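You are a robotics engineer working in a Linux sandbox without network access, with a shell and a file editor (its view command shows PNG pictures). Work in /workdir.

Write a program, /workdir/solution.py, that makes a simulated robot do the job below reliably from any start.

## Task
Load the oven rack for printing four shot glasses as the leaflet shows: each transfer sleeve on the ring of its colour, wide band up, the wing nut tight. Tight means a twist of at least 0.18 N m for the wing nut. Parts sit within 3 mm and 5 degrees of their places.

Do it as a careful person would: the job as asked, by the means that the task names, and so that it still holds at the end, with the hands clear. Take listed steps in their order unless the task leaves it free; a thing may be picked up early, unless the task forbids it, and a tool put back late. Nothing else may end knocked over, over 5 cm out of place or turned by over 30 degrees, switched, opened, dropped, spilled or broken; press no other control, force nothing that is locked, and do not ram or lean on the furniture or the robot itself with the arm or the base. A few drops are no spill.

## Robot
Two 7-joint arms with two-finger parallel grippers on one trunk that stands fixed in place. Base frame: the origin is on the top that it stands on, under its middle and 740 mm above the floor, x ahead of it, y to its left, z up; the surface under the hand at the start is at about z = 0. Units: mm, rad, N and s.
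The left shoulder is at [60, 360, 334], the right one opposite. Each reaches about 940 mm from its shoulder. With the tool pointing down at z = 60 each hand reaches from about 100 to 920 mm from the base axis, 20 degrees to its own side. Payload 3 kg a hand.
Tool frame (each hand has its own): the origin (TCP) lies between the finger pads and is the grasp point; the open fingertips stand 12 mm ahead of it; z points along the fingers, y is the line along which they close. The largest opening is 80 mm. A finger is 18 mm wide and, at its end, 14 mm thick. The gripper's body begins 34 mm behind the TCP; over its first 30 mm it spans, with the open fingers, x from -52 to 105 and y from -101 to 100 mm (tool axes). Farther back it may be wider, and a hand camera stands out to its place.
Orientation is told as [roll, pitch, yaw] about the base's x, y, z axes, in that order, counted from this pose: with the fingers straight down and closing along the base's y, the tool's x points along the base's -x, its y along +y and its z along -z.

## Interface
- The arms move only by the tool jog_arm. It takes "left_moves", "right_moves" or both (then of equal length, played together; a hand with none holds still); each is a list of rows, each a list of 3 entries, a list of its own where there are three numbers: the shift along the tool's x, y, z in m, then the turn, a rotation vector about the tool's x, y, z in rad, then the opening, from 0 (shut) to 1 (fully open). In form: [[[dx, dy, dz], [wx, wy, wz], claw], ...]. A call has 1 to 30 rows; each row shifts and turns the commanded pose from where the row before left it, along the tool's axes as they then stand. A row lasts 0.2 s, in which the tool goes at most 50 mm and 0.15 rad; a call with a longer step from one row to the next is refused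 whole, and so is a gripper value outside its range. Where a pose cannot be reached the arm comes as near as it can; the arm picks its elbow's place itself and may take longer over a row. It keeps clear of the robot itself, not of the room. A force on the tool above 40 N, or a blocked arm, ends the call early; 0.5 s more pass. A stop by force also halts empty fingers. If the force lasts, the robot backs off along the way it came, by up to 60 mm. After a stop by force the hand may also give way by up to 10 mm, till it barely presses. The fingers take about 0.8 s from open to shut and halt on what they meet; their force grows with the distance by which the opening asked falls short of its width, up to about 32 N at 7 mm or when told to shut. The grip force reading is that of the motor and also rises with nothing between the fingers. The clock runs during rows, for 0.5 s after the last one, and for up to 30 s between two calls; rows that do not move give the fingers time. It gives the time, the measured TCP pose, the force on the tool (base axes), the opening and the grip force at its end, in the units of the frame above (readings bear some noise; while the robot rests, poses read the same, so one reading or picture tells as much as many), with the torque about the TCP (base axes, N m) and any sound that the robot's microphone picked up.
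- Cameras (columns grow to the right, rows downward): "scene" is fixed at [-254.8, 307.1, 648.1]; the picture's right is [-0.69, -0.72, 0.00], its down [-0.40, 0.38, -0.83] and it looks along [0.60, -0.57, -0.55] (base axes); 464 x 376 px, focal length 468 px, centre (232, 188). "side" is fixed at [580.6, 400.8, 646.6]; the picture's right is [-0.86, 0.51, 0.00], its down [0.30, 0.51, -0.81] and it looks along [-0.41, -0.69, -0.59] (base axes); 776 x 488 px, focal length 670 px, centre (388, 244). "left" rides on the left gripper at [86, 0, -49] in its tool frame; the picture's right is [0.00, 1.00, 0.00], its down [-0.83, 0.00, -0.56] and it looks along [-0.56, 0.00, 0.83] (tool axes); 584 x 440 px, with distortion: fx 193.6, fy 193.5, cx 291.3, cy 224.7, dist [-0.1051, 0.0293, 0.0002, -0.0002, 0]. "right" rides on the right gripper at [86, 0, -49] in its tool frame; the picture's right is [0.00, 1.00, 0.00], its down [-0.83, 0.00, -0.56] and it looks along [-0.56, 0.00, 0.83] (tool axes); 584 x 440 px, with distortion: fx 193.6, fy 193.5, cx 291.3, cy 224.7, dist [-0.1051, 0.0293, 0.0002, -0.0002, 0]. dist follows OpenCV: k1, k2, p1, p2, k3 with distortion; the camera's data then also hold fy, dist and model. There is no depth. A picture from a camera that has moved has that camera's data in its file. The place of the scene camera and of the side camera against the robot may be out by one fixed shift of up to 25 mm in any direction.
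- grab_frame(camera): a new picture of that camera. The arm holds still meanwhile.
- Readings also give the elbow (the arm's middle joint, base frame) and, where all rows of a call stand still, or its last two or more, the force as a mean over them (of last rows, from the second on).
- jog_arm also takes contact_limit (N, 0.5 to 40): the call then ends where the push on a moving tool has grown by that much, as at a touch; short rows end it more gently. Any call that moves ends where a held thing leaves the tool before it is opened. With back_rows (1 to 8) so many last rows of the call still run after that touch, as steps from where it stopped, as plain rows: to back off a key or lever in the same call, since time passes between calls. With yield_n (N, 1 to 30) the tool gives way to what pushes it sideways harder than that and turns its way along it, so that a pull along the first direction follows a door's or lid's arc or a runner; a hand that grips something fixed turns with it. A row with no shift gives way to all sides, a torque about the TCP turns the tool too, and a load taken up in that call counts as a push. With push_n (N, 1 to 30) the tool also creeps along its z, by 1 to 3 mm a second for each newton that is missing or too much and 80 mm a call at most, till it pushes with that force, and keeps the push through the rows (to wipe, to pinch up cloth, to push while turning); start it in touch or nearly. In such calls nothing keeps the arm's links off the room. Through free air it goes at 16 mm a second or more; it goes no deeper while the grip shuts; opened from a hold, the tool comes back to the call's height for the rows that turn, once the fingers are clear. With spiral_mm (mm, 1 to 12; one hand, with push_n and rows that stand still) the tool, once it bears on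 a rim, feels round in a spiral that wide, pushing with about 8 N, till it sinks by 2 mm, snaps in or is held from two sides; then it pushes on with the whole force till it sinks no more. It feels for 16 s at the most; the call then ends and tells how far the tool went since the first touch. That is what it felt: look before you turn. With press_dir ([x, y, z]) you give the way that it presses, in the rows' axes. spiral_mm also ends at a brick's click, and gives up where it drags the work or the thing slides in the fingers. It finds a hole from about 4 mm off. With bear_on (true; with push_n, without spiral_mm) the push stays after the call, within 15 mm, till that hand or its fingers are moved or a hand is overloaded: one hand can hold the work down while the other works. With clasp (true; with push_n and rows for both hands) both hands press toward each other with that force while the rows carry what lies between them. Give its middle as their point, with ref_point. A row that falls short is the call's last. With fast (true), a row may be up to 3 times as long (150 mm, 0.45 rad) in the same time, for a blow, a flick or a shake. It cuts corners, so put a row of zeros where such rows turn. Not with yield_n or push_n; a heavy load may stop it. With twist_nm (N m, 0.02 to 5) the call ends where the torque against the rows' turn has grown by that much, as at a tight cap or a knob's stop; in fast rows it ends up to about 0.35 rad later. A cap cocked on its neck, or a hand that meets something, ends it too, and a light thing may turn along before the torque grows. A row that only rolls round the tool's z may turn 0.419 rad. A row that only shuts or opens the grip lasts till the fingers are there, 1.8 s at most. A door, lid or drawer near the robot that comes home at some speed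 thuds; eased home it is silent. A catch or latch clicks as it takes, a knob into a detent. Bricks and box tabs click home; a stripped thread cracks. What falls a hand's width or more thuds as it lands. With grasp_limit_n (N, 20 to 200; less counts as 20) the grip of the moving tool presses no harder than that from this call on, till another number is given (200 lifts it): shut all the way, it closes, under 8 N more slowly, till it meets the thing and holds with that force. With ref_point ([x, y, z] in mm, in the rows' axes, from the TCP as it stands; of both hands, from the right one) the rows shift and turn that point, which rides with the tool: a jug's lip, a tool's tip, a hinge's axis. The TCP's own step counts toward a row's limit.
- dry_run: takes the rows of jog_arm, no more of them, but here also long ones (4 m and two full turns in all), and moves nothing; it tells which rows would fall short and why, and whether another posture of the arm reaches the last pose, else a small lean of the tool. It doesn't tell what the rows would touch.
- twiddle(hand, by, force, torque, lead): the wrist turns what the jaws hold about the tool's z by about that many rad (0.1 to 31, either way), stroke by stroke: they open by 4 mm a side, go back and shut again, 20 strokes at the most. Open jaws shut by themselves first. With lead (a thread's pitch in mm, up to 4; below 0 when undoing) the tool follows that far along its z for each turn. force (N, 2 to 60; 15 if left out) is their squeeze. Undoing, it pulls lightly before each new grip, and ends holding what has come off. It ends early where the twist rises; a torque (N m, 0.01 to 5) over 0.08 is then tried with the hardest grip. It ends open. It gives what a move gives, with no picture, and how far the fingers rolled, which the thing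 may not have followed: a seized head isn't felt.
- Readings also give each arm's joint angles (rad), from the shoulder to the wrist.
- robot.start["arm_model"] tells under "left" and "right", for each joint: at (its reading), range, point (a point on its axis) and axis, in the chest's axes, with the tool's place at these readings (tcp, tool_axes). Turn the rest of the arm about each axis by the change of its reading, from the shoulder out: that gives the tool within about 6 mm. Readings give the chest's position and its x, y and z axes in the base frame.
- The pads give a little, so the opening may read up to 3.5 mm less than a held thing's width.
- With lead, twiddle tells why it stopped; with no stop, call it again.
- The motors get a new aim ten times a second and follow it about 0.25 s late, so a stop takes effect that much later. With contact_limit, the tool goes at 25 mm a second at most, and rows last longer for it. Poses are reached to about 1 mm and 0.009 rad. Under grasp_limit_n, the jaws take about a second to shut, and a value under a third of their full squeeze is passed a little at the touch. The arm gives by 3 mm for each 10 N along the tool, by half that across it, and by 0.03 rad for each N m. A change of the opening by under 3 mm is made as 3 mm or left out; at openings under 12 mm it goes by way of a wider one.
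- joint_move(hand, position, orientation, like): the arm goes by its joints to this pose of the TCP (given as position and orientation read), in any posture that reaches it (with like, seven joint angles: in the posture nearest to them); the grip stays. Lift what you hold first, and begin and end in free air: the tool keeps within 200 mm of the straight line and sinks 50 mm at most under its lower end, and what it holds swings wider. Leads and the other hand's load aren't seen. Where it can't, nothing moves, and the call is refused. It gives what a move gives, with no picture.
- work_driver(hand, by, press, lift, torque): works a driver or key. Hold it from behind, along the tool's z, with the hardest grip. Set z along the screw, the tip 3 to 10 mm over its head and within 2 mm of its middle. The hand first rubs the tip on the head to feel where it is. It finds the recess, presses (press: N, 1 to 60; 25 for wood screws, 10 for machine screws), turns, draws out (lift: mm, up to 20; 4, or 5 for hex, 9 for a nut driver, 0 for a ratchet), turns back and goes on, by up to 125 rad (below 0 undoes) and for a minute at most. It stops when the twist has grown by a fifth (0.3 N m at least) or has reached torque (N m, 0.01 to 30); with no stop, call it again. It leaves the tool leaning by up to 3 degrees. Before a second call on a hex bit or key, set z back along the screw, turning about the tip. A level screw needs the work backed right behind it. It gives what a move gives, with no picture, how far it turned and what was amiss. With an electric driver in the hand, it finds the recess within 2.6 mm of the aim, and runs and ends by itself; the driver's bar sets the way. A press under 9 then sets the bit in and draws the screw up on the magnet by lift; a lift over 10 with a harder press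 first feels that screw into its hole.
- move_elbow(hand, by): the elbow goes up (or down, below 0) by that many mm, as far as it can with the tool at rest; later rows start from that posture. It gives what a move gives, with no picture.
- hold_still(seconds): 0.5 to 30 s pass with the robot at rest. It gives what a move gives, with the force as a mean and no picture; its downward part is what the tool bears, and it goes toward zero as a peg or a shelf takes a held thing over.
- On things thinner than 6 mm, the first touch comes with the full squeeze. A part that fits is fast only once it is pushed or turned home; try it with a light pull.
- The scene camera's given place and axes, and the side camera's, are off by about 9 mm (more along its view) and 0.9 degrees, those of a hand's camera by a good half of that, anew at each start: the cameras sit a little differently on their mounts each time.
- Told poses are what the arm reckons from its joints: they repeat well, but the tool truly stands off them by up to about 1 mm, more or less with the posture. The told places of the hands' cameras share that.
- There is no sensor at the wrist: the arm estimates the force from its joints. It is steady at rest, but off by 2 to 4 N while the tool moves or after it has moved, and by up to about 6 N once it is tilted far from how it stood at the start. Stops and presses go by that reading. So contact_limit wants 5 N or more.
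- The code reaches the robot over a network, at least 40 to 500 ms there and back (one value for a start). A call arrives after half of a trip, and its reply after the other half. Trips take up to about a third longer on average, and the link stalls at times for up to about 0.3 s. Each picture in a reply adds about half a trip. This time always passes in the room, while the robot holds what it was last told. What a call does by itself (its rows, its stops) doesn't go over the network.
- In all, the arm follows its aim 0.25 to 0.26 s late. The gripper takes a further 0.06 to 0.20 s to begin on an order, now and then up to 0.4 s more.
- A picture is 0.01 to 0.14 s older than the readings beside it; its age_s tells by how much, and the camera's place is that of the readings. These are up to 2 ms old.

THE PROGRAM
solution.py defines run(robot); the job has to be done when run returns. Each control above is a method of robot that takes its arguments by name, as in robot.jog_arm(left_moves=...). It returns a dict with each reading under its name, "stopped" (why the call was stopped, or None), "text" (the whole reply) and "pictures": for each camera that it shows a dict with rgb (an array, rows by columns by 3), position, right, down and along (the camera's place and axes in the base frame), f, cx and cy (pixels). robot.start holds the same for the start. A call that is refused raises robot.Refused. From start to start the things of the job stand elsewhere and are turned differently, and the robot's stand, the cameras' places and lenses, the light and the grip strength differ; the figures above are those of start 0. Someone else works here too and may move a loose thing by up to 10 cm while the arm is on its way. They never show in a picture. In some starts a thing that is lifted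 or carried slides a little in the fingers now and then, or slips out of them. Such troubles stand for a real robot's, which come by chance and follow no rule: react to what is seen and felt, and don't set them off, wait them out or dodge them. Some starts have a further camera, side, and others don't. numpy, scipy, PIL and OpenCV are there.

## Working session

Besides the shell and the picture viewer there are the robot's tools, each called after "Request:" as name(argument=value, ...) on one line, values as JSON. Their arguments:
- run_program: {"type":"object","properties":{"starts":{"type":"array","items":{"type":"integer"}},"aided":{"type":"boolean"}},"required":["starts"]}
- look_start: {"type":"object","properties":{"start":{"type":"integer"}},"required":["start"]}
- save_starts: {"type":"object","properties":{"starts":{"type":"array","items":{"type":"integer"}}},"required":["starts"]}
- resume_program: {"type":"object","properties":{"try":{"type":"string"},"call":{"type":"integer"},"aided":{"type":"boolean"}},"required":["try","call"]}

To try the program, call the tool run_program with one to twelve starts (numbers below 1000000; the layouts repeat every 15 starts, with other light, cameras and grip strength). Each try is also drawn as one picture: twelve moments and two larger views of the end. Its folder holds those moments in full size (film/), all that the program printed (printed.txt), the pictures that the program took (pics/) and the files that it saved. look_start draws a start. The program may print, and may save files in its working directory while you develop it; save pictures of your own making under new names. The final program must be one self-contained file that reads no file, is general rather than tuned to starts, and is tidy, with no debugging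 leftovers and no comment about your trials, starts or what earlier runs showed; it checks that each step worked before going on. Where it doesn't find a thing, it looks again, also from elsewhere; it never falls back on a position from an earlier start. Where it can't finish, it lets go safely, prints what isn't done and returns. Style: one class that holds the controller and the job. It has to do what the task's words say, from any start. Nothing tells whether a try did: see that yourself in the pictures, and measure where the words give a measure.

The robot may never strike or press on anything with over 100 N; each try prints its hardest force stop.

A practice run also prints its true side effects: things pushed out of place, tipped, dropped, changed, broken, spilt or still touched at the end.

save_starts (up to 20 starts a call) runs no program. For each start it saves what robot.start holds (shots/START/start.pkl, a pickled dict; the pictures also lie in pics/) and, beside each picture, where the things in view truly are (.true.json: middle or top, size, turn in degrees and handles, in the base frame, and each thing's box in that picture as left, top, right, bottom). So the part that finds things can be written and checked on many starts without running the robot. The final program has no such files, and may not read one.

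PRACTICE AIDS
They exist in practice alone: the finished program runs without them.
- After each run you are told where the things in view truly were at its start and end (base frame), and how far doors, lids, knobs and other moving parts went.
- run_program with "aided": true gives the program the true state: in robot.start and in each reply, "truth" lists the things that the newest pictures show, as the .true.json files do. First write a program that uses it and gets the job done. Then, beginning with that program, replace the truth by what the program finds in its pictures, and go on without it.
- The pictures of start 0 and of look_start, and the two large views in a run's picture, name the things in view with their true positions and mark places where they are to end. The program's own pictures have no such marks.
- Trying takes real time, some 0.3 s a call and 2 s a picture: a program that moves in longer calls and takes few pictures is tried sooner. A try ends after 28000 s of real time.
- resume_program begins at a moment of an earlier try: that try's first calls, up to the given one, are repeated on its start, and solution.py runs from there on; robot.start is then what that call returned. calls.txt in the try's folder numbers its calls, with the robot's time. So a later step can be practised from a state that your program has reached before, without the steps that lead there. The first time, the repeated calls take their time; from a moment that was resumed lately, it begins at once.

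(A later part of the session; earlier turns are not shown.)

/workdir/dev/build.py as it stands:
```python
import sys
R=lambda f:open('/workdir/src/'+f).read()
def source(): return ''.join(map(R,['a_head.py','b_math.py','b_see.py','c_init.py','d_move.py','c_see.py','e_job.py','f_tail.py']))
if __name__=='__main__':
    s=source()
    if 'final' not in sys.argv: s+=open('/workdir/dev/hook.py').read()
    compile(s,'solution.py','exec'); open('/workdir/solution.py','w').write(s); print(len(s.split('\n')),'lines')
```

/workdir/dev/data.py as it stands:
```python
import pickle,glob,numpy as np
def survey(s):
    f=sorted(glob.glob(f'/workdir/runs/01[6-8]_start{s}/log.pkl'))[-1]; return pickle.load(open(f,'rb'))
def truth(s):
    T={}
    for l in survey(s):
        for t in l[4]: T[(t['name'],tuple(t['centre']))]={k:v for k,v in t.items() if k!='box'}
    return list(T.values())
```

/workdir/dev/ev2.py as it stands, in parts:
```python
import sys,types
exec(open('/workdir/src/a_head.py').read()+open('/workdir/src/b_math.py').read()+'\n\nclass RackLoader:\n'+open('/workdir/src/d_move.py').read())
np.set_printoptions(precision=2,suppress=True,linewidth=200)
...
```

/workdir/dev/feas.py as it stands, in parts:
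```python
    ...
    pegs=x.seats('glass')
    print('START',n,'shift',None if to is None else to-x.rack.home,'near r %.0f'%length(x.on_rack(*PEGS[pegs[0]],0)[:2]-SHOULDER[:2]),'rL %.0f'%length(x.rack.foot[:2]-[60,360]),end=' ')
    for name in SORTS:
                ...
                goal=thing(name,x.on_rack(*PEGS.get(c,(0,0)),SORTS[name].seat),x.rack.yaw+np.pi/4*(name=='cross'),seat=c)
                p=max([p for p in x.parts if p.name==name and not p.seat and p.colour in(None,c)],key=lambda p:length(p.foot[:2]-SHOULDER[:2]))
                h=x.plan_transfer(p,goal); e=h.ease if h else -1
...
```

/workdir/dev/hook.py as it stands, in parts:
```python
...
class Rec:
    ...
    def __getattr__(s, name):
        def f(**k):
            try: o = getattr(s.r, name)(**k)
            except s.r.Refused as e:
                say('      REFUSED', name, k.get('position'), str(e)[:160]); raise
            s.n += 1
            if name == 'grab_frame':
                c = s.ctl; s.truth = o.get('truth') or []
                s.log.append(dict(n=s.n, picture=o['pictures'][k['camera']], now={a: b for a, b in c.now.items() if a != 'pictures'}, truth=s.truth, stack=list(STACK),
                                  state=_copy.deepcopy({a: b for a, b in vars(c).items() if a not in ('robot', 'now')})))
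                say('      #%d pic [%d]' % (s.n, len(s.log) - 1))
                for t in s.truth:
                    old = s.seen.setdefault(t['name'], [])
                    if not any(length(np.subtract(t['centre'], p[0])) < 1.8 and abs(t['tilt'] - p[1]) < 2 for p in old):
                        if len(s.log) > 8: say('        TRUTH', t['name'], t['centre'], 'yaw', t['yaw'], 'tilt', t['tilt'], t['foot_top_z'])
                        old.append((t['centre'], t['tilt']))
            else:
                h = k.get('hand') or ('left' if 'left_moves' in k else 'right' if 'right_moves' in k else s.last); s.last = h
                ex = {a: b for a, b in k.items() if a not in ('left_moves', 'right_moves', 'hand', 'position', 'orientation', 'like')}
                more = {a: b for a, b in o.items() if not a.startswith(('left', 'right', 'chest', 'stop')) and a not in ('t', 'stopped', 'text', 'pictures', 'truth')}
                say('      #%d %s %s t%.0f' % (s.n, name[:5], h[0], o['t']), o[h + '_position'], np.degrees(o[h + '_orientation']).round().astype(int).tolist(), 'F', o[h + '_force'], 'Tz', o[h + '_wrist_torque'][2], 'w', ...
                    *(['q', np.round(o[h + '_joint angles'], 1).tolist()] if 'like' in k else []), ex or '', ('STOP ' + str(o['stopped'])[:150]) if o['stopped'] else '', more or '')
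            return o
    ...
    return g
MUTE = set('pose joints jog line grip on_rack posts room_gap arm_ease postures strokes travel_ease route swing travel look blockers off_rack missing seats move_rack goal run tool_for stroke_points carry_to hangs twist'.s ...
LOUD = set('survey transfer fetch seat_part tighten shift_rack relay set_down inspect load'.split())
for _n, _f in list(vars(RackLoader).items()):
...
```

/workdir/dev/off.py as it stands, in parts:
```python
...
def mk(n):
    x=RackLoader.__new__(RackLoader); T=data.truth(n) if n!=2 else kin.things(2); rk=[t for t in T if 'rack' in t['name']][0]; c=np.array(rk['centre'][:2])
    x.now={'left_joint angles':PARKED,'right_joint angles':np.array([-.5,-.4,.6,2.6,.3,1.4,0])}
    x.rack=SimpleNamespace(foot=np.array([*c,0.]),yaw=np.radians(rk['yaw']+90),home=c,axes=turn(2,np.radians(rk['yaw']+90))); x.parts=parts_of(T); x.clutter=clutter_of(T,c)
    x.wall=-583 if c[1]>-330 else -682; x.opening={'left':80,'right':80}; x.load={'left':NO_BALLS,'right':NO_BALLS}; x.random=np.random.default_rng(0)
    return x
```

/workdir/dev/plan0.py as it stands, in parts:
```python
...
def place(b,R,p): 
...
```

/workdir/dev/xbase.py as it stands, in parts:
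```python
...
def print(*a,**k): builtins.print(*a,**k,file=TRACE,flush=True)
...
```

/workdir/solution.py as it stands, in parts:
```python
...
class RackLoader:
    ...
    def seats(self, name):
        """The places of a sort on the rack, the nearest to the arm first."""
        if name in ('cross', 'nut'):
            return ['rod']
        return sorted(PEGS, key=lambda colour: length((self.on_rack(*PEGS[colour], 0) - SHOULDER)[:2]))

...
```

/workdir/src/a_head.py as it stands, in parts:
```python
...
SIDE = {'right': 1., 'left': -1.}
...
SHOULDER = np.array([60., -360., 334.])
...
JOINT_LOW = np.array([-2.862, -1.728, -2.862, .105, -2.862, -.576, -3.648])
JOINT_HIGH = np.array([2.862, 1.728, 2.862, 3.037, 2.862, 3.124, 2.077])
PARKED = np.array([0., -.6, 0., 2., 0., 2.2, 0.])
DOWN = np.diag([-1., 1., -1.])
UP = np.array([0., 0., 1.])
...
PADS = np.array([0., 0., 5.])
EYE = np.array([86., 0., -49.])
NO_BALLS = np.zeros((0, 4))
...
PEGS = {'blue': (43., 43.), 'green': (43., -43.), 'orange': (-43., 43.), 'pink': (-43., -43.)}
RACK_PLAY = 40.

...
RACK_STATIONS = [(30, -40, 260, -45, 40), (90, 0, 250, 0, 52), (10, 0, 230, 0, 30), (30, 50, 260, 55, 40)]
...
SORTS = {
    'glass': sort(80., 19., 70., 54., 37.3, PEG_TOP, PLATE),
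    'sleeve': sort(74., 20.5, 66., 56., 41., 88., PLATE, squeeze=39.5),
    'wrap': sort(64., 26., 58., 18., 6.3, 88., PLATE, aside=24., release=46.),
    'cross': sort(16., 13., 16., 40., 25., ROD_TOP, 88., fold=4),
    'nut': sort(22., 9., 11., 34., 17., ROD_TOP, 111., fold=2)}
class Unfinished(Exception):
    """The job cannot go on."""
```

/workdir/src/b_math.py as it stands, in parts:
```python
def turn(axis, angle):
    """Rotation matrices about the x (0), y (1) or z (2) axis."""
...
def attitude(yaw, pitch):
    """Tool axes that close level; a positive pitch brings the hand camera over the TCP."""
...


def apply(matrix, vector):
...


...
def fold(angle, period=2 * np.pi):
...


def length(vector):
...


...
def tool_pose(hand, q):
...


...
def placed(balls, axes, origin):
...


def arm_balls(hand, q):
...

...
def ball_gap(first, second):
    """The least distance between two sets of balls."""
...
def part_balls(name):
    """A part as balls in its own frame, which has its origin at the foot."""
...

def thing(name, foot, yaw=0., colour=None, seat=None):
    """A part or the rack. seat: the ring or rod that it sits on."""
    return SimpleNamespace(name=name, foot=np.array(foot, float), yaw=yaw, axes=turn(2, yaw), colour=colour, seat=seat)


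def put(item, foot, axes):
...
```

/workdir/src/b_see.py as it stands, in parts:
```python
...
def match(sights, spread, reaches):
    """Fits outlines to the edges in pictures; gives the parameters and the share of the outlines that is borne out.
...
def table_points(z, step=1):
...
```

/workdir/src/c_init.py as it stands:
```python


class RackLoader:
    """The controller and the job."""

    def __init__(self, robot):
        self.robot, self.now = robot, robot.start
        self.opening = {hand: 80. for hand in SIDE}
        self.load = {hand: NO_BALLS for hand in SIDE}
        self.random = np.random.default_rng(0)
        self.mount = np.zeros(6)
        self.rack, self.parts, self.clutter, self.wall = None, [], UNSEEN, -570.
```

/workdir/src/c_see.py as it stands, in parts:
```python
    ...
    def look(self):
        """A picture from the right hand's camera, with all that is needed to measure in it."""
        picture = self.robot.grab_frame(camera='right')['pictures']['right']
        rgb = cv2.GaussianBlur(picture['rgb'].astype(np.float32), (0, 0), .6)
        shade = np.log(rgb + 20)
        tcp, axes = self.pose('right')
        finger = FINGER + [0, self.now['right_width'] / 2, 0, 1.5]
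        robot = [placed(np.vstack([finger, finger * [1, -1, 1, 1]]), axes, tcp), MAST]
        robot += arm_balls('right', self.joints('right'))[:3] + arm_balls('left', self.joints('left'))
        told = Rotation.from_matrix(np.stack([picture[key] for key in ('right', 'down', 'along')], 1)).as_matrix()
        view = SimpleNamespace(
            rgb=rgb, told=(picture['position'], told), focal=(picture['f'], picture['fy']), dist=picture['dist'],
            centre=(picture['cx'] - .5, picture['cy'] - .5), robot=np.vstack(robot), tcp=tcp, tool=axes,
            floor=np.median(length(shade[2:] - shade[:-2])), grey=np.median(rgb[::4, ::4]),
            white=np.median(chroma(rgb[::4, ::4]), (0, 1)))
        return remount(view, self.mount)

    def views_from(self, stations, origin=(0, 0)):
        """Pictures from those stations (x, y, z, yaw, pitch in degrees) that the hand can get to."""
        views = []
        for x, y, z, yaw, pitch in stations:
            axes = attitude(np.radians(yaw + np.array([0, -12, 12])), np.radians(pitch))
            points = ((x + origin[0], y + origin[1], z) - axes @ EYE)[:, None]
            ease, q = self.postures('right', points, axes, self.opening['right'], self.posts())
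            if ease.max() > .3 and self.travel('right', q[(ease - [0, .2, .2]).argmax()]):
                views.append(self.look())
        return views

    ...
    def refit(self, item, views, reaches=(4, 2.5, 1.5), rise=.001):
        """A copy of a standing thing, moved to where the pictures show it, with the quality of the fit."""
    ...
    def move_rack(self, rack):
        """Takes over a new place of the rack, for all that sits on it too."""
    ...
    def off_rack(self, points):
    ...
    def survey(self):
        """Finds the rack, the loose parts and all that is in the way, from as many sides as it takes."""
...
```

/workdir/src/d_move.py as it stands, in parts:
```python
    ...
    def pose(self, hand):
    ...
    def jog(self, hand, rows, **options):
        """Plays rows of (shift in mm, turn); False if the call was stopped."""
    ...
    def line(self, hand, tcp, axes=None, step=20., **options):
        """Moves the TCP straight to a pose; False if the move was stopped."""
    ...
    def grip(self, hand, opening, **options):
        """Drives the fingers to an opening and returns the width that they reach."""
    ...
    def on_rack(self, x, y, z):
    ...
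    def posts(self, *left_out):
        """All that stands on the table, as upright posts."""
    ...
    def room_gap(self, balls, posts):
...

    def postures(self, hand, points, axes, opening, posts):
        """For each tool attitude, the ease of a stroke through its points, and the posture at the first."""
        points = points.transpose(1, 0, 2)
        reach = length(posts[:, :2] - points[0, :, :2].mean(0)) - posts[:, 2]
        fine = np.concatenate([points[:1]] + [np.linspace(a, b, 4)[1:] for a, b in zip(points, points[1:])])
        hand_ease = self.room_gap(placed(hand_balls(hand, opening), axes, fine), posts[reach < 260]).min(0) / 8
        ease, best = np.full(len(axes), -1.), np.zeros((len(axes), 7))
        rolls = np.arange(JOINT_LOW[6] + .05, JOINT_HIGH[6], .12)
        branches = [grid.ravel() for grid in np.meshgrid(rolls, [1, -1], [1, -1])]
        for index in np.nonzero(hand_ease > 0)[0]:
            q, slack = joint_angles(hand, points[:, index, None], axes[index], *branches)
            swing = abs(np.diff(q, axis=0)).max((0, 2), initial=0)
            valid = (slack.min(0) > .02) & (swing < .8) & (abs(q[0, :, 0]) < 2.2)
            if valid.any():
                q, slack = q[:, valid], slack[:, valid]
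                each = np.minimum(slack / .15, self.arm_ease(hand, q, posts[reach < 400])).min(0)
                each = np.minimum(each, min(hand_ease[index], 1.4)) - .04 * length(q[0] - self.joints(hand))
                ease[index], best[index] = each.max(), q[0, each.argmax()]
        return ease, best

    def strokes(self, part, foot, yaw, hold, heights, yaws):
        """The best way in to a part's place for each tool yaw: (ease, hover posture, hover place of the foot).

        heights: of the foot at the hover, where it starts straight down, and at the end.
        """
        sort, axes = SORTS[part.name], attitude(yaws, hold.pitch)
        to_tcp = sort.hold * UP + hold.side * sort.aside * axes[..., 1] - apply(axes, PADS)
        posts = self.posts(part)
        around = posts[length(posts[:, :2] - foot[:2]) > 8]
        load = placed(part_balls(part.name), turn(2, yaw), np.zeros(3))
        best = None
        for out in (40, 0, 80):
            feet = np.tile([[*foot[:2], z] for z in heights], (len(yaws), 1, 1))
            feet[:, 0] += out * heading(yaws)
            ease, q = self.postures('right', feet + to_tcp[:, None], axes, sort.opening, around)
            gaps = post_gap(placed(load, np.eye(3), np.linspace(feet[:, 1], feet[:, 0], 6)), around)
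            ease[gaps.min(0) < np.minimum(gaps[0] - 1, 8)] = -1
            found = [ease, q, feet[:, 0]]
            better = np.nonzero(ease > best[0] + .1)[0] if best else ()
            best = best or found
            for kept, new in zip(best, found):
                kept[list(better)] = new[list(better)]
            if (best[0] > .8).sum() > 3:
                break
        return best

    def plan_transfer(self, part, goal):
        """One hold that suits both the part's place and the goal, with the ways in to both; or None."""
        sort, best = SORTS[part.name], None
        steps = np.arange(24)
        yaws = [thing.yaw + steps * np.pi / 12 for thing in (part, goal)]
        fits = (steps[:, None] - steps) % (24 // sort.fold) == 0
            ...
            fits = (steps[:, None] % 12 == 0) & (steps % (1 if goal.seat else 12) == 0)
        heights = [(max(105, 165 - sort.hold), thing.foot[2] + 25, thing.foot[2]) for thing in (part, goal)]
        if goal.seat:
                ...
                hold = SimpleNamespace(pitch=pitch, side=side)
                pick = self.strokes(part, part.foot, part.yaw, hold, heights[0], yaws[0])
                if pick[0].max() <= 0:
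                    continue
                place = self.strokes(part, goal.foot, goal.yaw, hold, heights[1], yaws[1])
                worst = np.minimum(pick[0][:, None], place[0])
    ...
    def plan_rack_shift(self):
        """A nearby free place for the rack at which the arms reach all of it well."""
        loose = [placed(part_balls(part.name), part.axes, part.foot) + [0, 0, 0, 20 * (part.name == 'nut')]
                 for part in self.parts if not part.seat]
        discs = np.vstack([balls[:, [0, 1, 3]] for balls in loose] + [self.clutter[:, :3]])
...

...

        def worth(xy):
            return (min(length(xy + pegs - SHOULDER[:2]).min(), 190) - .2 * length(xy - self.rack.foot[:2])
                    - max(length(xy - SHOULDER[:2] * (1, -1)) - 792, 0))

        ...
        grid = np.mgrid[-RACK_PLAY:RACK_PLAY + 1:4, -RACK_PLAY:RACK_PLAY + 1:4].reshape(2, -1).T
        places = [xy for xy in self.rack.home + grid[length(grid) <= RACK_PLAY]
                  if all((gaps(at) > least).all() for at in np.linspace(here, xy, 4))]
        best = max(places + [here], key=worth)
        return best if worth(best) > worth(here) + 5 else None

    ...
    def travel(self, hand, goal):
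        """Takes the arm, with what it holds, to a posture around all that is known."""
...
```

```bash
cd /workdir/dev; cat > dbg1.py <<'E'
from off import *
def terms(x,q,posts):
    links=arm_balls('right',q); 
    return 'self %.0f elbow %.0f wrist %.0f slack %.2f(j%d)'%(ball_gap(np.concatenate(links[:3],-2),np.concatenate(links[5:],-2)),x.room_gap(np.concatenate(links[2:5],-2),posts),x.room_gap(np.concatenate(links[5:7],-2),posts),np.minimum(q-JOINT_LOW,JOINT_HIGH-q).min(),np.minimum(q-JOINT_LOW,JOINT_HIGH-q).argmin()+1)
for n,c in ((0,'pink'),(7,'pink'),(6,'orange'),(11,'pink'),(13,'pink')):
    x=mk(n); G=[p for p in x.parts if p.name=='glass']
    for p,k in zip(G,PEGS): p.foot=x.on_rack(*PEGS[k],8); p.seat=k
    for p in x.parts:
        if p.name=='sleeve' and p.colour!=c: p.foot=x.on_rack(*PEGS[p.colour],8); p.seat=p.colour
    p=[p for p in x.parts if p.colour==c][0]; goal=x.on_rack(*PEGS[c],8); yaws=np.arange(24)*np.pi/12
    print('START',n,p.foot,goal)
    for pitch in (0,15,26,34,42,50,58,66):
        h=SimpleNamespace(pitch=np.radians(pitch),side=0); o=[]
        for foot,H in ((p.foot,(105,25,0)),(goal,(118,96,8))):
            e,q,f=x.strokes(p,foot,0,h,H,yaws); k=e.argmax(); o.append('%.2f y%3.0f %s %s'%(e[k],np.degrees(fold(yaws[k])),q[k].round(1),terms(x,q[k],x.posts(p))) if e[k]>-1 else '-')
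        print(' ',pitch,*o,sep=' | ')
E
python dbg1.py
```

```text
START 0 [ 160. -494.    0.] [ 191. -329.    8.]
  | 0 | - | -
  | 15 | - | -
  | 26 | - | -
  | 34 | - | -
  | 42 | - | -0.31 y-45 [-1.5 -1.3  1.3  2.9  0.9  2.  -0.5] self 8 elbow 174 wrist 55 slack 0.13(j4)
  | 50 | - | -0.14 y-45 [-1.6 -1.3  1.4  2.8  0.9  2.1 -0.6] self 16 elbow 163 wrist 37 slack 0.22(j4)
  | 58 | 0.03 y 15 [-1.2 -0.4  1.1  2.9 -0.2  1.3 -0.5] self 81 elbow 189 wrist 94 slack 0.17(j4) | -
  | 66 | 0.44 y 30 [-1.2 -0.4  1.2  2.9 -0.3  1.4 -0.5] self 62 elbow 193 wrist 148 slack 0.13(j4) | -
START 7 [ 181. -501.    0.] [ 219.26 -340.2     8.  ]
  | 0 | - | -
  | 15 | - | -
  | 26 | - | -
  | 34 | - | -0.12 y-45 [-1.4 -1.2  1.2  2.9  0.9  1.8 -0.4] self 25 elbow 180 wrist 64 slack 0.13(j4)
  | 42 | - | 0.49 y-45 [-1.6 -1.2  1.3  2.8  0.9  2.  -0.5] self 32 elbow 167 wrist 44 slack 0.22(j4)
  | 50 | 0.12 y 30 [-1.3 -1.2  1.5  2.9  0.6  1.3 -1.3] self 66 elbow 187 wrist 128 slack 0.09(j4) | 0.23 y-30 [-1.4 -0.6  1.2  2.8  0.6  1.6 -0.2] self 48 elbow 180 wrist 76 slack 0.28(j4)
  | 58 | 0.33 y 30 [-1.2 -0.5  1.1  2.9 -0.2  1.3 -0.6] self 67 elbow 195 wrist 135 slack 0.13(j4) | -
  | 66 | 0.84 y 30 [-1.4 -0.3  1.4  2.8 -0.3  1.4 -0.5] self 79 elbow 182 wrist 141 slack 0.19(j4) | -
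START 6 [ 365. -624.    0.] [ 190.42 -357.91    8.  ]
  | 0 | 0.04 y-75 [-2.  -0.6  1.4  2.6  0.8  0.8  0. ] self 115 elbow 235 wrist 8 slack 0.39(j4) | -
  | 15 | - | -
  | 26 | - | -
  | 34 | 0.71 y 60 [-1.7 -0.3  1.3  2.7 -0.5  0.7 -1.1] self 109 elbow 258 wrist 137 slack 0.35(j4) | -
  | 42 | 1.32 y 60 [-1.7 -0.2  1.3  2.6 -0.7  0.8 -0.8] self 103 elbow 248 wrist 143 slack 0.39(j4) | -
  | 50 | 1.31 y 75 [-1.6 -0.4  1.3  2.8 -0.9  0.6 -0.8] self 55 elbow 261 wrist 165 slack 0.26(j4) | -0.10 y 45 [-0.6 -0.9  1.3  2.9  0.4  1.5 -0.8] self 47 elbow 285 wrist 228 slack 0.15(j4)
  | 58 | 1.31 y 75 [-1.6 -0.2  1.4  2.7 -1.2  0.9 -0.6] self 55 elbow 257 wrist 148 slack 0.31(j4) | -
  | 66 | 1.32 y 60 [ 0.2  0.2 -0.4  2.5 -1.1  1.3 -0.5] self 128 elbow 204 wrist 75 slack 0.52(j4) | -
START 11 [ 100. -583.    0.] [ 250.76 -427.74    8.  ]
  | 0 | - | -
  | 15 | -0.16 y-45 [ 0.9  1.4 -1.8  3.   1.   1.5 -1.3] self 56 elbow 249 wrist 5 slack 0.05(j4) | 0.14 y150 [-0.9 -0.6  0.3  3.  -2.7 -0.5 -0.4] self 29 elbow 282 wrist 114 slack 0.07(j4)
  | 26 | -0.03 y 30 [ 0.7  0.7 -1.9  2.8 -2.8 -0.6  1.1] self 25 elbow 188 wrist 10 slack 0.02(j6) | 0.48 y-60 [-1.7 -1.1  1.2  2.8  0.9  1.7 -0.4] self 58 elbow 254 wrist 73 slack 0.20(j4)
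  | 34 | -0.23 y 45 [-2.1 -0.8  1.3  2.9 -2.8 -0.5  1.2] self 11 elbow 230 wrist 61 slack 0.06(j6) | 1.15 y-60 [-1.9 -1.2  1.3  2.7  0.9  1.9 -0.5] self 64 elbow 241 wrist 46 slack 0.30(j4)
  | 42 | 0.03 y 15 [-1.7 -1.6  1.7  3.   1.   1.4 -1.8] self 51 elbow 213 wrist 96 slack 0.04(j4) | 0.89 y-90 [-2.  -1.4  1.3  2.9  1.1  2.2 -0.2] self 51 elbow 234 wrist 32 slack 0.16(j4)
  | 50 | -0.05 y 15 [-1.8 -1.3  1.6  3.   0.7  1.2 -1.6] self 54 elbow 252 wrist 100 slack 0.05(j4) | 0.23 y-105 [-2.  -1.1  1.2  2.9  1.1  2.   0. ] self 43 elbow 233 wrist 13 slack 0.09(j4)
  | 58 | 0.42 y 45 [-2.2 -1.2  1.7  2.8 -2.8 -0.5  1.4] self 24 elbow 225 wrist 88 slack 0.09(j5) | -0.64 y-105 [ 0.1 -1.3 -1.6  3.  -0.6  1.3  1.4] self 21 elbow 73 wrist -8 slack 0.03(j4)
  | 66 | 0.68 y 15 [-1.7 -0.3  1.2  2.9 -0.6  1.3 -0.5] self 47 elbow 242 wrist 108 slack 0.15(j4) | -0.37 y-120 [ 0.7  1.5 -1.6  2.9  1.3  2.6 -0.2] self 29 elbow 205 wrist -1 slack 0.12(j4)
START 13 [  91. -480.    0.] [ 226.76 -434.74    8.  ]
  | 0 | - | -
  | 15 | - | -
  | 26 | - | 0.25 y-60 [-1.8 -1.3  1.2  2.9  1.   1.8 -0.5] self 40 elbow 249 wrist 66 slack 0.17(j4)
  | 34 | - | 0.84 y-60 [-2.  -1.4  1.3  2.8  1.   2.  -0.6] self 46 elbow 238 wrist 39 slack 0.27(j4)
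  | 42 | 0.18 y-45 [-2.  -1.5  1.5  3.   0.8  1.9 -1.2] self 26 elbow 233 wrist 31 slack 0.04(j4) | 0.69 y-90 [-2.1 -1.5  1.3  2.9  1.1  2.3 -0.4] self 37 elbow 230 wrist 25 slack 0.14(j4)
  | 50 | 0.53 y-30 [-2.  -1.4  1.6  2.9  0.7  1.7 -1.2] self 42 elbow 235 wrist 35 slack 0.17(j4) | 0.01 y-30 [-1.8 -0.5  1.4  2.6  0.4  1.6 -0.4] self 75 elbow 249 wrist 80 slack 0.39(j4)
  | 58 | 0.25 y-15 [-1.8 -0.8  1.4  2.9  0.3  1.5 -0.8] self 52 elbow 249 wrist 88 slack 0.12(j4) | -0.05 y-120 [ 0.7  1.5 -1.7  3.   1.2  2.5 -0.2] self 15 elbow 221 wrist 7 slack 0.07(j4)
  | 66 | -0.54 y-150 [-1.1 -0.4 -1.2  2.9  0.1  1.4  0.5] self 54 elbow 214 wrist 15 slack 0.11(j4) | -0.64 y-120 [ 0.7  1.2 -1.7  2.9  1.1  2.4 -0.2] self 23 elbow 234 wrist -8 slack 0.11(j4)
```

```bash
cd /workdir; cat > src/e_job.py <<'E'

    # ---- handling one part ----

    def carry_to(self, foot, yaw, **options):
        """Moves the hand straight so that its part stands upright at a place; False if it does not get there."""
        axes = turn(2, yaw) @ self.held.axes.T
        tcp = foot - axes @ self.held.foot
        return self.line('right', tcp, axes, **options) and length(self.pose('right')[0] - tcp) < 4

    def held_pose(self):
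        tcp, axes = self.pose('right')
        return tcp + axes @ self.held.foot, axes @ self.held.axes

    def hangs(self):
        """Whether the fingers still have their part."""
        sort = SORTS[self.held.name]
        return abs(self.now['right_width'] - sort.width) < 3.5

    def measure_held(self, view):
        """Finds how the part sits in the fingers; gives the quality of the fit."""
        held = self.held
        up = held.axes[:, 2]
        frame = np.stack([np.cross((0, 1, 0), up), (0, 1, 0), up], 1)

        def in_hand(p):
            spin = Rotation.from_rotvec(frame @ p[3:] / 50).as_matrix()
            return PADS + spin @ (held.foot - PADS) + frame @ p[:3], spin @ held.axes

        def stage(p):
            foot, axes = in_hand(p)
            return view, view.tcp + view.tool @ foot, view.tool @ axes

        spread = (2, 1, 1, .5, 1.5, 2 if held.name in ('cross', 'nut') else .001)
        fitted, quality = match([(held.name, NO_BALLS, stage)], spread, (6, 4, 2.5, 1.5, 1.5))
        if quality > .3:
            held.foot, held.axes = in_hand(fitted)
            self.load['right'] = placed(part_balls(held.name), held.axes, held.foot)
        return quality, fitted

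    def sight(self, part):
        """Looks whether a loose part is still about where it was, and takes over its place."""
        found = self.refit(part, [self.look()], (6, 4, 2.5, 1.5))
        if found.quality > .35:
            put(part, found.foot, found.axes)
        return found.quality > .35

    def fetch(self, part, hold):
        """Takes a part from the table; True once it hangs in the fingers at the hover."""
        sort, way, axes = SORTS[part.name], hold.pick, attitude(hold.pick.yaw, hold.pitch)
        if not self.travel('right', way.q):
            return False
        self.grip('right', sort.opening)
        self.held = thing(part.name, PADS - (sort.hold * UP + hold.side * sort.aside * axes[:, 1]) @ axes)
        self.held.axes, start = axes.T @ part.axes, part.yaw
        there = self.sight(part) and self.carry_to(part.foot + 25 * UP, part.yaw) and self.sight(part)
        there = there and self.carry_to(part.foot + 22 * UP, part.yaw) and self.carry_to(part.foot, part.yaw, contact_limit=7)
        if there:
            self.grip('right', sort.squeeze)
            there = self.hangs()
        if not there:
            self.grip('right', sort.opening)
        self.carry_to(np.array([*self.held_pose()[0][:2], 25]), part.yaw, step=8.)
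        self.carry_to(way.hover, start)
        if there and self.hangs():
            self.parts = [other for other in self.parts if other is not part]
            self.measure_held(self.look())
            return True
        self.held = None
        return False

    def aim(self, seat):
        """Measures the rack and the held part in one picture; gives the place for the part's foot."""
        view = self.look()
        self.measure_held(view)
        view.robot = np.vstack([view.robot, placed(self.load['right'], view.tool, view.tcp)])
        rack = self.refit(self.rack, [view], (6, 4, 2.5, 1.5), rise=1)
        if rack.quality < .4:
            return None
        self.move_rack(rack)
        return self.goal(self.held.name, seat).foot

    def insert(self, goal, yaw):
        """Lowers the held part onto its peg or rod; True once it is down."""
        sort = SORTS[self.held.name]
        for attempt in range(4):
            for _ in range(4):
                foot = self.aim(goal.seat)
                if foot is None or not self.hangs():
                    return False
                above = foot + (sort.entry + 7 - sort.seat) * UP
                now, axes = self.held_pose()
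                if length((now - above) * (1, 1, .1)) < .5 and length(axes[:2, 2]) < .02:
                    break
                self.carry_to(above, yaw)
            down = foot + (sort.release - sort.seat) * UP
            self.carry_to(down - 1.5 * UP, yaw, contact_limit=6)
            if self.held_pose()[0][2] < down[2] + 2.5:
                return True
            self.carry_to(above, yaw, step=8.)
        return False

    def release(self, part, goal, yaw, hover):
        """Opens the fingers, draws the hand back and looks whether the part stands at its goal."""
        sort = SORTS[part.name]
        foot, axes = self.held_pose()
        self.grip('right', sort.opening)
        self.carry_to(np.array([*foot[:2], max(foot[2] + 25, min(sort.entry + 8, hover[2]))]), yaw)
        self.carry_to(hover, yaw)
        self.held, self.load['right'], part.seat = None, NO_BALLS, goal.seat
        put(part, np.array([*foot[:2], goal.foot[2]]), turn(2, yaw))
        self.parts.append(part)
        found = self.refit(part, [self.look()], rise=3)
        return found.quality > .3

    def transfer(self, part, goal, hold):
        """Takes a part to a place on the rack or on the table; True if it is seen there."""
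        yaw = hold.place.yaw + part.yaw - hold.pick.yaw
        if part.name == 'cross':
            yaw = goal.yaw + np.round((yaw - goal.yaw) / (np.pi / 2)) * np.pi / 2
        if not self.fetch(part, hold):
            return False
        if not (self.travel('right', hold.place.q) and self.hangs()):
            raise Unfinished('lost')
        if goal.seat:
            if not self.insert(goal, yaw):
                raise Unfinished('not inserted')
        else:
            self.measure_held(self.look())
            self.carry_to(goal.foot + 25 * UP, yaw)
            self.carry_to(goal.foot - UP, yaw, contact_limit=6)
        return self.release(part, goal, yaw, hold.place.hover)

    def relay(self, part, goal, least):
        """Stands a part on a free spot from where it can be taken in a better hold."""
        spots = table_points(0, 10).reshape(-1, 3)
        spots = spots[(abs(length((spots - SHOULDER)[:, :2]) - 330) < 90) & (self.off_rack(spots) > 45) & (spots[:, 0] > 150)]
        room = self.room_gap(np.hstack([spots + 40 * UP, np.zeros((len(spots), 1))])[:, None], self.posts(part))
        for spot in spots[np.argsort(-room)][:12:2]:
            stop = thing(part.name, spot, np.arctan2(*(spot - SHOULDER)[1::-1]))
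            first = self.plan_transfer(part, stop)
            if first and first.ease > least:
                second = self.plan_transfer(stop, goal, part)
                if second and second.ease > least:
                    return self.transfer(part, stop, first) or self.survey() or True
        return False

    def shift_rack(self, to):
        """Lifts the rack a little by its rod and stands it at a place close by."""
        if to is None:
            return
        yaws, best = np.arange(24) * np.pi / 12, (.15,)
        posts = self.posts()
        posts = posts[length(posts[:, :2] - self.rack.foot[:2]) > 8]
        for pitch in np.radians([34, 26, 42, 50]):
            axes = attitude(yaws, pitch)
            pads = np.array([(*self.rack.foot[:2], 150), (*self.rack.foot[:2], ROD_HOLD), (*to, ROD_HOLD), (*to, 150)])
            ease, q = self.postures('right', pads - apply(axes, PADS)[:, None], axes, 30, posts)
            best = max(best, (ease.max(), axes[ease.argmax()], q[ease.argmax()]), key=lambda option: option[0])
        if len(best) == 1 or not self.travel('right', best[2]):
            return
        self.grip('right', 30)
        rack = self.refit(self.rack, [self.look()])
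        if rack.quality < .4:
            return self.survey()
        self.move_rack(rack)
        self.held = thing('rack', PADS - ROD_HOLD * UP @ best[1])
        self.held.axes, there = best[1].T @ rack.axes, np.array([*to, 0.])
        if self.carry_to(rack.foot + 30 * UP, rack.yaw) and self.carry_to(rack.foot, rack.yaw, contact_limit=7):
            self.grip('right', 0, grasp_limit_n=20)
            if self.grip('right', 0, grasp_limit_n=200) > 4:
                self.carry_to(rack.foot + 7 * UP, rack.yaw, step=3.)
                self.carry_to(there + 7 * UP, rack.yaw, step=4.)
                self.carry_to(there - UP, rack.yaw, step=2.)
            self.grip('right', 30)
        foot = self.held_pose()[0] * (1, 1, 0)
        self.carry_to(foot + 45 * UP, rack.yaw)
        self.held = None
        self.move_rack(thing('rack', foot, rack.yaw))
        rack = self.refit(self.rack, [self.look()], (8, 6, 4, 2.5, 1.5))
        self.move_rack(rack) if rack.quality > .4 else self.survey()

    # ---- the wing nut ----

    def twist(self, hand, count):
        """The torque against tightening, as the mean of several readings at rest."""
        readings = []
        for _ in range(count):
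            self.now = self.robot.hold_still(seconds=.5)
            readings.append(self.now[hand + '_wrist_torque'][2])
        return np.mean(readings)

    def plan_turning(self, hand, nut):
        """The posture above the nut from which a hand, pointing down, can roll by half a turn; or None."""
        axes = attitude(nut.yaw + np.array([0, np.pi]), 0)
        points = np.tile(nut.foot + np.outer([70, 16, 8], UP), (2, 1, 1))
        posts = self.posts(nut)
        ease, q = self.postures(hand, points, axes, 56, posts[length(posts[:, :2] - nut.foot[:2]) > 8], sweep=np.pi + .2)
        return SimpleNamespace(ease=ease.max(), q=q[ease.argmax()], axes=axes[ease.argmax()])

    def tighten(self):
        """Runs the wing nut down by half turns until it holds the twist."""
        nut = next(part for part in self.parts if part.name == 'nut')
        self.travel('right', AWAY)
        hand = 'left'
        way = self.plan_turning(hand, nut)
        if way.ease <= 0 or not self.travel(hand, way.q):
            raise Unfinished('no way to the nut')
        self.grip(hand, 56)
        tcp = nut.foot + 16 * UP
        self.line(hand, tcp + 30 * UP, way.axes)
        self.line(hand, tcp, way.axes, contact_limit=7)
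        for stroke in range(20):
            slack = self.twist(hand, 2)
            self.grip(hand, 0)
            turned = 0
            if self.jog(hand, [(UP * .625 / 24, UP * np.pi / 24)] * 24, twist_nm=.3):
                self.twist(hand, 2)
            else:
                slack = None
                for step in range(12):
                    if self.twist(hand, 6) > .45:
                        break
                    self.jog(hand, [(np.zeros(3), UP * .06)] * 2)
            self.grip(hand, 56)
            if slack is None:
                self.twist(hand, 6)
                break
            self.jog(hand, [(np.zeros(3), -UP * np.pi / 8)] * 8)
        self.line(hand, self.pose(hand)[0] + 70 * UP)
        self.travel(hand, PARKED)
        self.views_from(RACK_STATIONS, self.rack.foot + 40 * UP)

    # ---- the job ----

    def seats(self, name):
        """The places of a sort on the rack, the nearest to the arm first."""
        if name in ('cross', 'nut'):
            return ['rod']
        return sorted(PEGS, key=lambda colour: length((self.on_rack(*PEGS[colour], 0) - SHOULDER)[:2]))

    def goal(self, name, seat):
        return thing(name, self.on_rack(*PEGS.get(seat, (0, 0)), SORTS[name].seat),
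                     self.rack.yaw + np.pi / 4 * (name == 'cross'), seat=seat)

    def load_next(self, name, seats):
        """Loads whichever part of a sort is handiest for one of the open seats."""
        loose = sorted((part for part in self.parts if part.name == name and not part.seat),
                       key=lambda part: -length((part.foot - SHOULDER)[:2]))
        pairs = [(part, self.goal(name, seat)) for seat in seats for part in loose if part.colour in (False, seat)]
        if not pairs:
            raise Unfinished(f'a {name} is not to be seen')
        options = []
        for part, goal in pairs if name == 'sleeve' else pairs[:len(loose)]:
            hold = self.plan_transfer(part, goal)
            options.append((hold.ease if hold else -1, part, goal, hold))
            if options[-1][0] > .5:
                break
        ease, part, goal, hold = max(options, key=lambda option: option[0])
        if ease < .25 and self.relay(part, goal, max(ease + .15, 0)):
            return
        if not hold:
            raise Unfinished(f'the hand has no way to take a {name} to the rack')
        if not self.transfer(part, goal, hold):
            self.survey()

    def run(self):
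        for hand in SIDE:
            tcp = self.pose(hand)[0]
            self.line(hand, np.array([*tcp[:2], max(tcp[2], 380)]))
        self.travel('left', PARKED)
        self.survey()
        self.home = self.rack.foot[:2]
        for name in SORTS:
            if name in ('glass', 'sleeve'):
                self.shift_rack(self.plan_rack_shift())
            for _ in range(8):
                taken = [part.seat for part in self.parts if part.name == name]
                seats = [seat for seat in self.seats(name) if seat not in taken]
                if not seats:
                    break
                self.load_next(name, seats)
        self.tighten()
        self.travel('right', PARKED)
E
python - <<'E'
s=open('src/d_move.py').read()
s=s.replace('''    def postures(self, hand, points, axes, opening, posts):
        """For each tool attitude, the ease of a stroke through its points, and the posture at the first."""
''','''    def postures(self, hand, points, axes, opening, posts, sweep=0.):
        """For each tool attitude, the ease of a stroke through its points, and the posture at the first.

        sweep: a roll about the tool's z that has to be possible at the last point.
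        """
''')
s=s.replace('''            swing = abs(np.diff(q, axis=0)).max((0, 2), initial=0)
''','''            swing = abs(np.diff(q, axis=0)).max((0, 2), initial=0)
            if sweep:
                rolled = q[-1] + np.linspace(0, SIDE[hand] * sweep, 9)[:, None, None] * np.eye(7)[6]
                q = np.concatenate([q, rolled])
                slack = np.concatenate([slack, np.minimum(rolled - JOINT_LOW, JOINT_HIGH - rolled).min(-1)])
''')
s=s.replace("def strokes(self, part, foot, yaw, hold, heights, yaws):","def strokes(self, part, hold, heights, yaws, posts):")
s=s.replace('''        posts = self.posts(part)
        around = posts[length(posts[:, :2] - foot[:2]) > 8]
        load = placed(part_balls(part.name), turn(2, yaw), np.zeros(3))''','''        around = posts[length(posts[:, :2] - part.foot[:2]) > 8]
        load = placed(part_balls(part.name), part.axes, np.zeros(3))''')
s=s.replace("feet = np.tile([[*foot[:2], z] for z in heights]","feet = np.tile([[*part.foot[:2], z] for z in heights]")
s=s.replace("def plan_transfer(self, part, goal):","def plan_transfer(self, part, goal, *left_out):")
s=s.replace("sort, best = SORTS[part.name], None\n        steps","sort, posts, best = SORTS[part.name], self.posts(part, *left_out), None\n        steps")
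s=s.replace("self.strokes(part, part.foot, part.yaw, hold, heights[0], yaws[0])","self.strokes(part, hold, heights[0], yaws[0], posts)")
s=s.replace("self.strokes(part, goal.foot, goal.yaw, hold, heights[1], yaws[1])","self.strokes(goal, hold, heights[1], yaws[1], posts)")
s=s.replace("[thing.yaw + steps * np.pi / 12 for thing in (part, goal)]","[end.yaw + steps * np.pi / 12 for end in (part, goal)]")
s=s.replace("thing.foot[2] + 25, thing.foot[2]) for thing in (part, goal)]","end.foot[2] + 25, end.foot[2]) for end in (part, goal)]")
s=s.replace("part.foot) + [0, 0, 0, 20 * (part.name == 'nut')]\n                 for part in self.parts if not part.seat]","part.foot) for part in self.parts if not part.seat]")
s=s.replace("self.rack.home + grid","self.home + grid")
s=s.replace("min(length(xy + pegs - SHOULDER[:2]).min(), 190)","min(length(xy + pegs - SHOULDER[:2]).min(), 175)")
s=s.replace("worth(here) + 5 else","worth(here) + 8 else")
open('src/d_move.py','w').write(s)
s=open('src/a_head.py').read()
s=s.replace("RACK_PLAY = 40.","ROD_HOLD, RACK_PLAY = 106., 40.").replace("DOWN = np.diag","AWAY = np.array([0., -.7, 0., 1.5, 0., 2., 0.])\nDOWN = np.diag")
open('src/a_head.py','w').write(s)
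s=open('src/c_init.py').read()
s+="        self.home, self.held = None, None\n"
open('src/c_init.py','w').write(s)
s=open('src/b_math.py').read()
s=s.replace("colour=None, seat=None","colour=False, seat=None")
open('src/b_math.py','w').write(s)
s=open('src/c_see.py').read()
s=s.replace("points = ((x + origin[0], y + origin[1], z) - axes @ EYE)[:, None]","points = (np.add(origin, (x, y, z)) - axes @ EYE)[:, None]").replace("origin=(0, 0)","origin=(0, 0, 0)")
open('src/c_see.py','w').write(s)
s=open('dev/hook.py').read()
s=s.replace("carry_to hangs twist","carry_to hangs held_pose").replace("'survey transfer fetch seat_part tighten shift_rack relay set_down inspect load'","'survey transfer fetch insert release tighten shift_rack relay set_down inspect'")
open('dev/hook.py','w').write(s)
E
cd dev; sed -i 's/home=c,axes/axes/; s/x.parts=parts_of(T);/x.home=c; x.parts=parts_of(T);/; s/colour=COL.get(t\[.name.\].split()\[0\])/colour=COL.get(t["name"].split()[0],False)/' off.py; sed -i 's/x.rack.home/x.home/; s/in(None,c)/in(False,c)/' feas.py; cat > dbg2.py <<'E'
from off import *
print(tool_pose('right',AWAY))
for n in range(15):
    x=mk(n); x.now['right_joint angles']=AWAY; o=[]
    for yaw in np.arange(0,3.1,.5):
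        nut=x.goal('nut','rod'); nut.yaw=yaw; w=x.plan_turning('left',nut); o.append(w.ease)
    x.now['left_joint angles']=AWAY; r=[]
    for yaw in np.arange(0,3.1,.5):
        nut=x.goal('nut','rod'); nut.yaw=yaw; r.append(x.plan_turning('right',nut).ease)
    print(n,np.array(o),w.q.round(1),np.array(r),x.plan_rack_shift())
E
python dbg2.py
```

```text
(array([ 289.77, -360.  ,  789.99]), array([[-0.94,  0.  ,  0.33],
       [ 0.  ,  1.  ,  0.  ],
       [-0.33,  0.  , -0.94]]))
0 [0.75 0.12 0.35 0.93 0.7  0.78 0.84] [ 0.6  0.8  0.9  1.7 -0.7  1.   1.6] [-1. -1. -1. -1. -1. -1. -1.] [ 254. -266.]
1 [ 1.26  0.87 -1.    1.14  1.29  1.27  1.26] [ 0.8  1.4  1.5  0.8 -1.4  1.6  1.4] [-1. -1. -1. -1. -1. -1. -1.] None
2 [0.95 0.12 0.34 1.13 0.91 1.   1.07] [ 0.5  0.8  0.9  1.7 -0.7  1.1  1.6] [-1. -1. -1. -1. -1. -1. -1.] [ 267. -259.]
3 [ 0.04 -0.04 -1.    0.36  0.28  0.2   0.12] [ 0.9  1.2  0.9  0.9 -0.8  1.4  1.4] [-1. -1. -1. -1. -1. -1. -1.] None
4 [ 0.45  0.1  -1.    0.34  0.69  0.61  0.53] [ 0.9  1.2  1.   0.9 -1.   1.4  1.4] [-1. -1. -1. -1. -1. -1. -1.] None
5 [-0.31 -0.89 -1.   -0.46 -0.55 -0.12 -0.21] [ 0.8  1.3  1.3  1.  -1.2  1.5  1.6] [-1. -1. -1. -1. -1. -1. -1.] [ 277. -390.]
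6 [-0.68 -1.   -1.   -0.82 -0.9  -0.5  -0.59] [ 0.8  1.3  1.3  1.  -1.2  1.5  1.6] [-1. -1. -1. -1. -1. -1. -1.] [ 277. -397.]
7 [1.29 0.22 0.33 1.31 1.31 1.3  1.29] [ 0.5  0.8  1.   1.6 -0.8  1.1  1.6] [-1. -1. -1. -1. -1. -1. -1.] [ 271. -291.]
8 [-0.66 -1.   -1.   -0.82 -0.36 -0.46 -0.56] [ 0.8  1.2  1.1  1.1 -1.   1.4  1.6] [-1. -1. -1. -1. -1. -1. -1.] [ 274. -378.]
9 [-0.22 -0.83 -1.   -0.37  0.09 -0.01 -0.11] [ 0.7  1.2  1.2  1.1 -1.1  1.4  1.6] [-1. -1. -1. -1. -1. -1. -1.] [ 263. -368.]
10 [ 0.29 -0.27 -1.    0.15  0.07 -0.02 -0.1 ] [ 0.9  1.1  0.9  1.  -0.8  1.3  1.4] [-1. -1. -1. -1. -1. -1. -1.] [ 277. -394.]
11 [ 1.28  0.91 -1.    1.15  1.3   1.28  1.27] [ 0.8  1.2  1.1  1.  -1.   1.4  1.4] [-1. -1. -1. -1. -1. -1. -1.] None
12 [-0.   -0.08 -1.    0.29  0.22  0.15  0.07] [ 0.9  1.2  1.   0.9 -0.9  1.4  1.4] [-1. -1. -1. -1. -1. -1. -1.] [ 275. -399.]
13 [ 0.39  0.1  -1.    0.73  0.65  0.56  0.47] [ 0.9  1.1  0.9  1.  -0.8  1.3  1.4] [-1. -1. -1. -1. -1. -1. -1.] None
14 [ 0.19 -0.44 -1.    0.03 -0.07  0.4   0.29] [ 0.7  1.3  1.2  1.1 -1.1  1.4  1.6] [-1. -1. -1. -1. -1. -1. -1.] [ 279. -388.]
```

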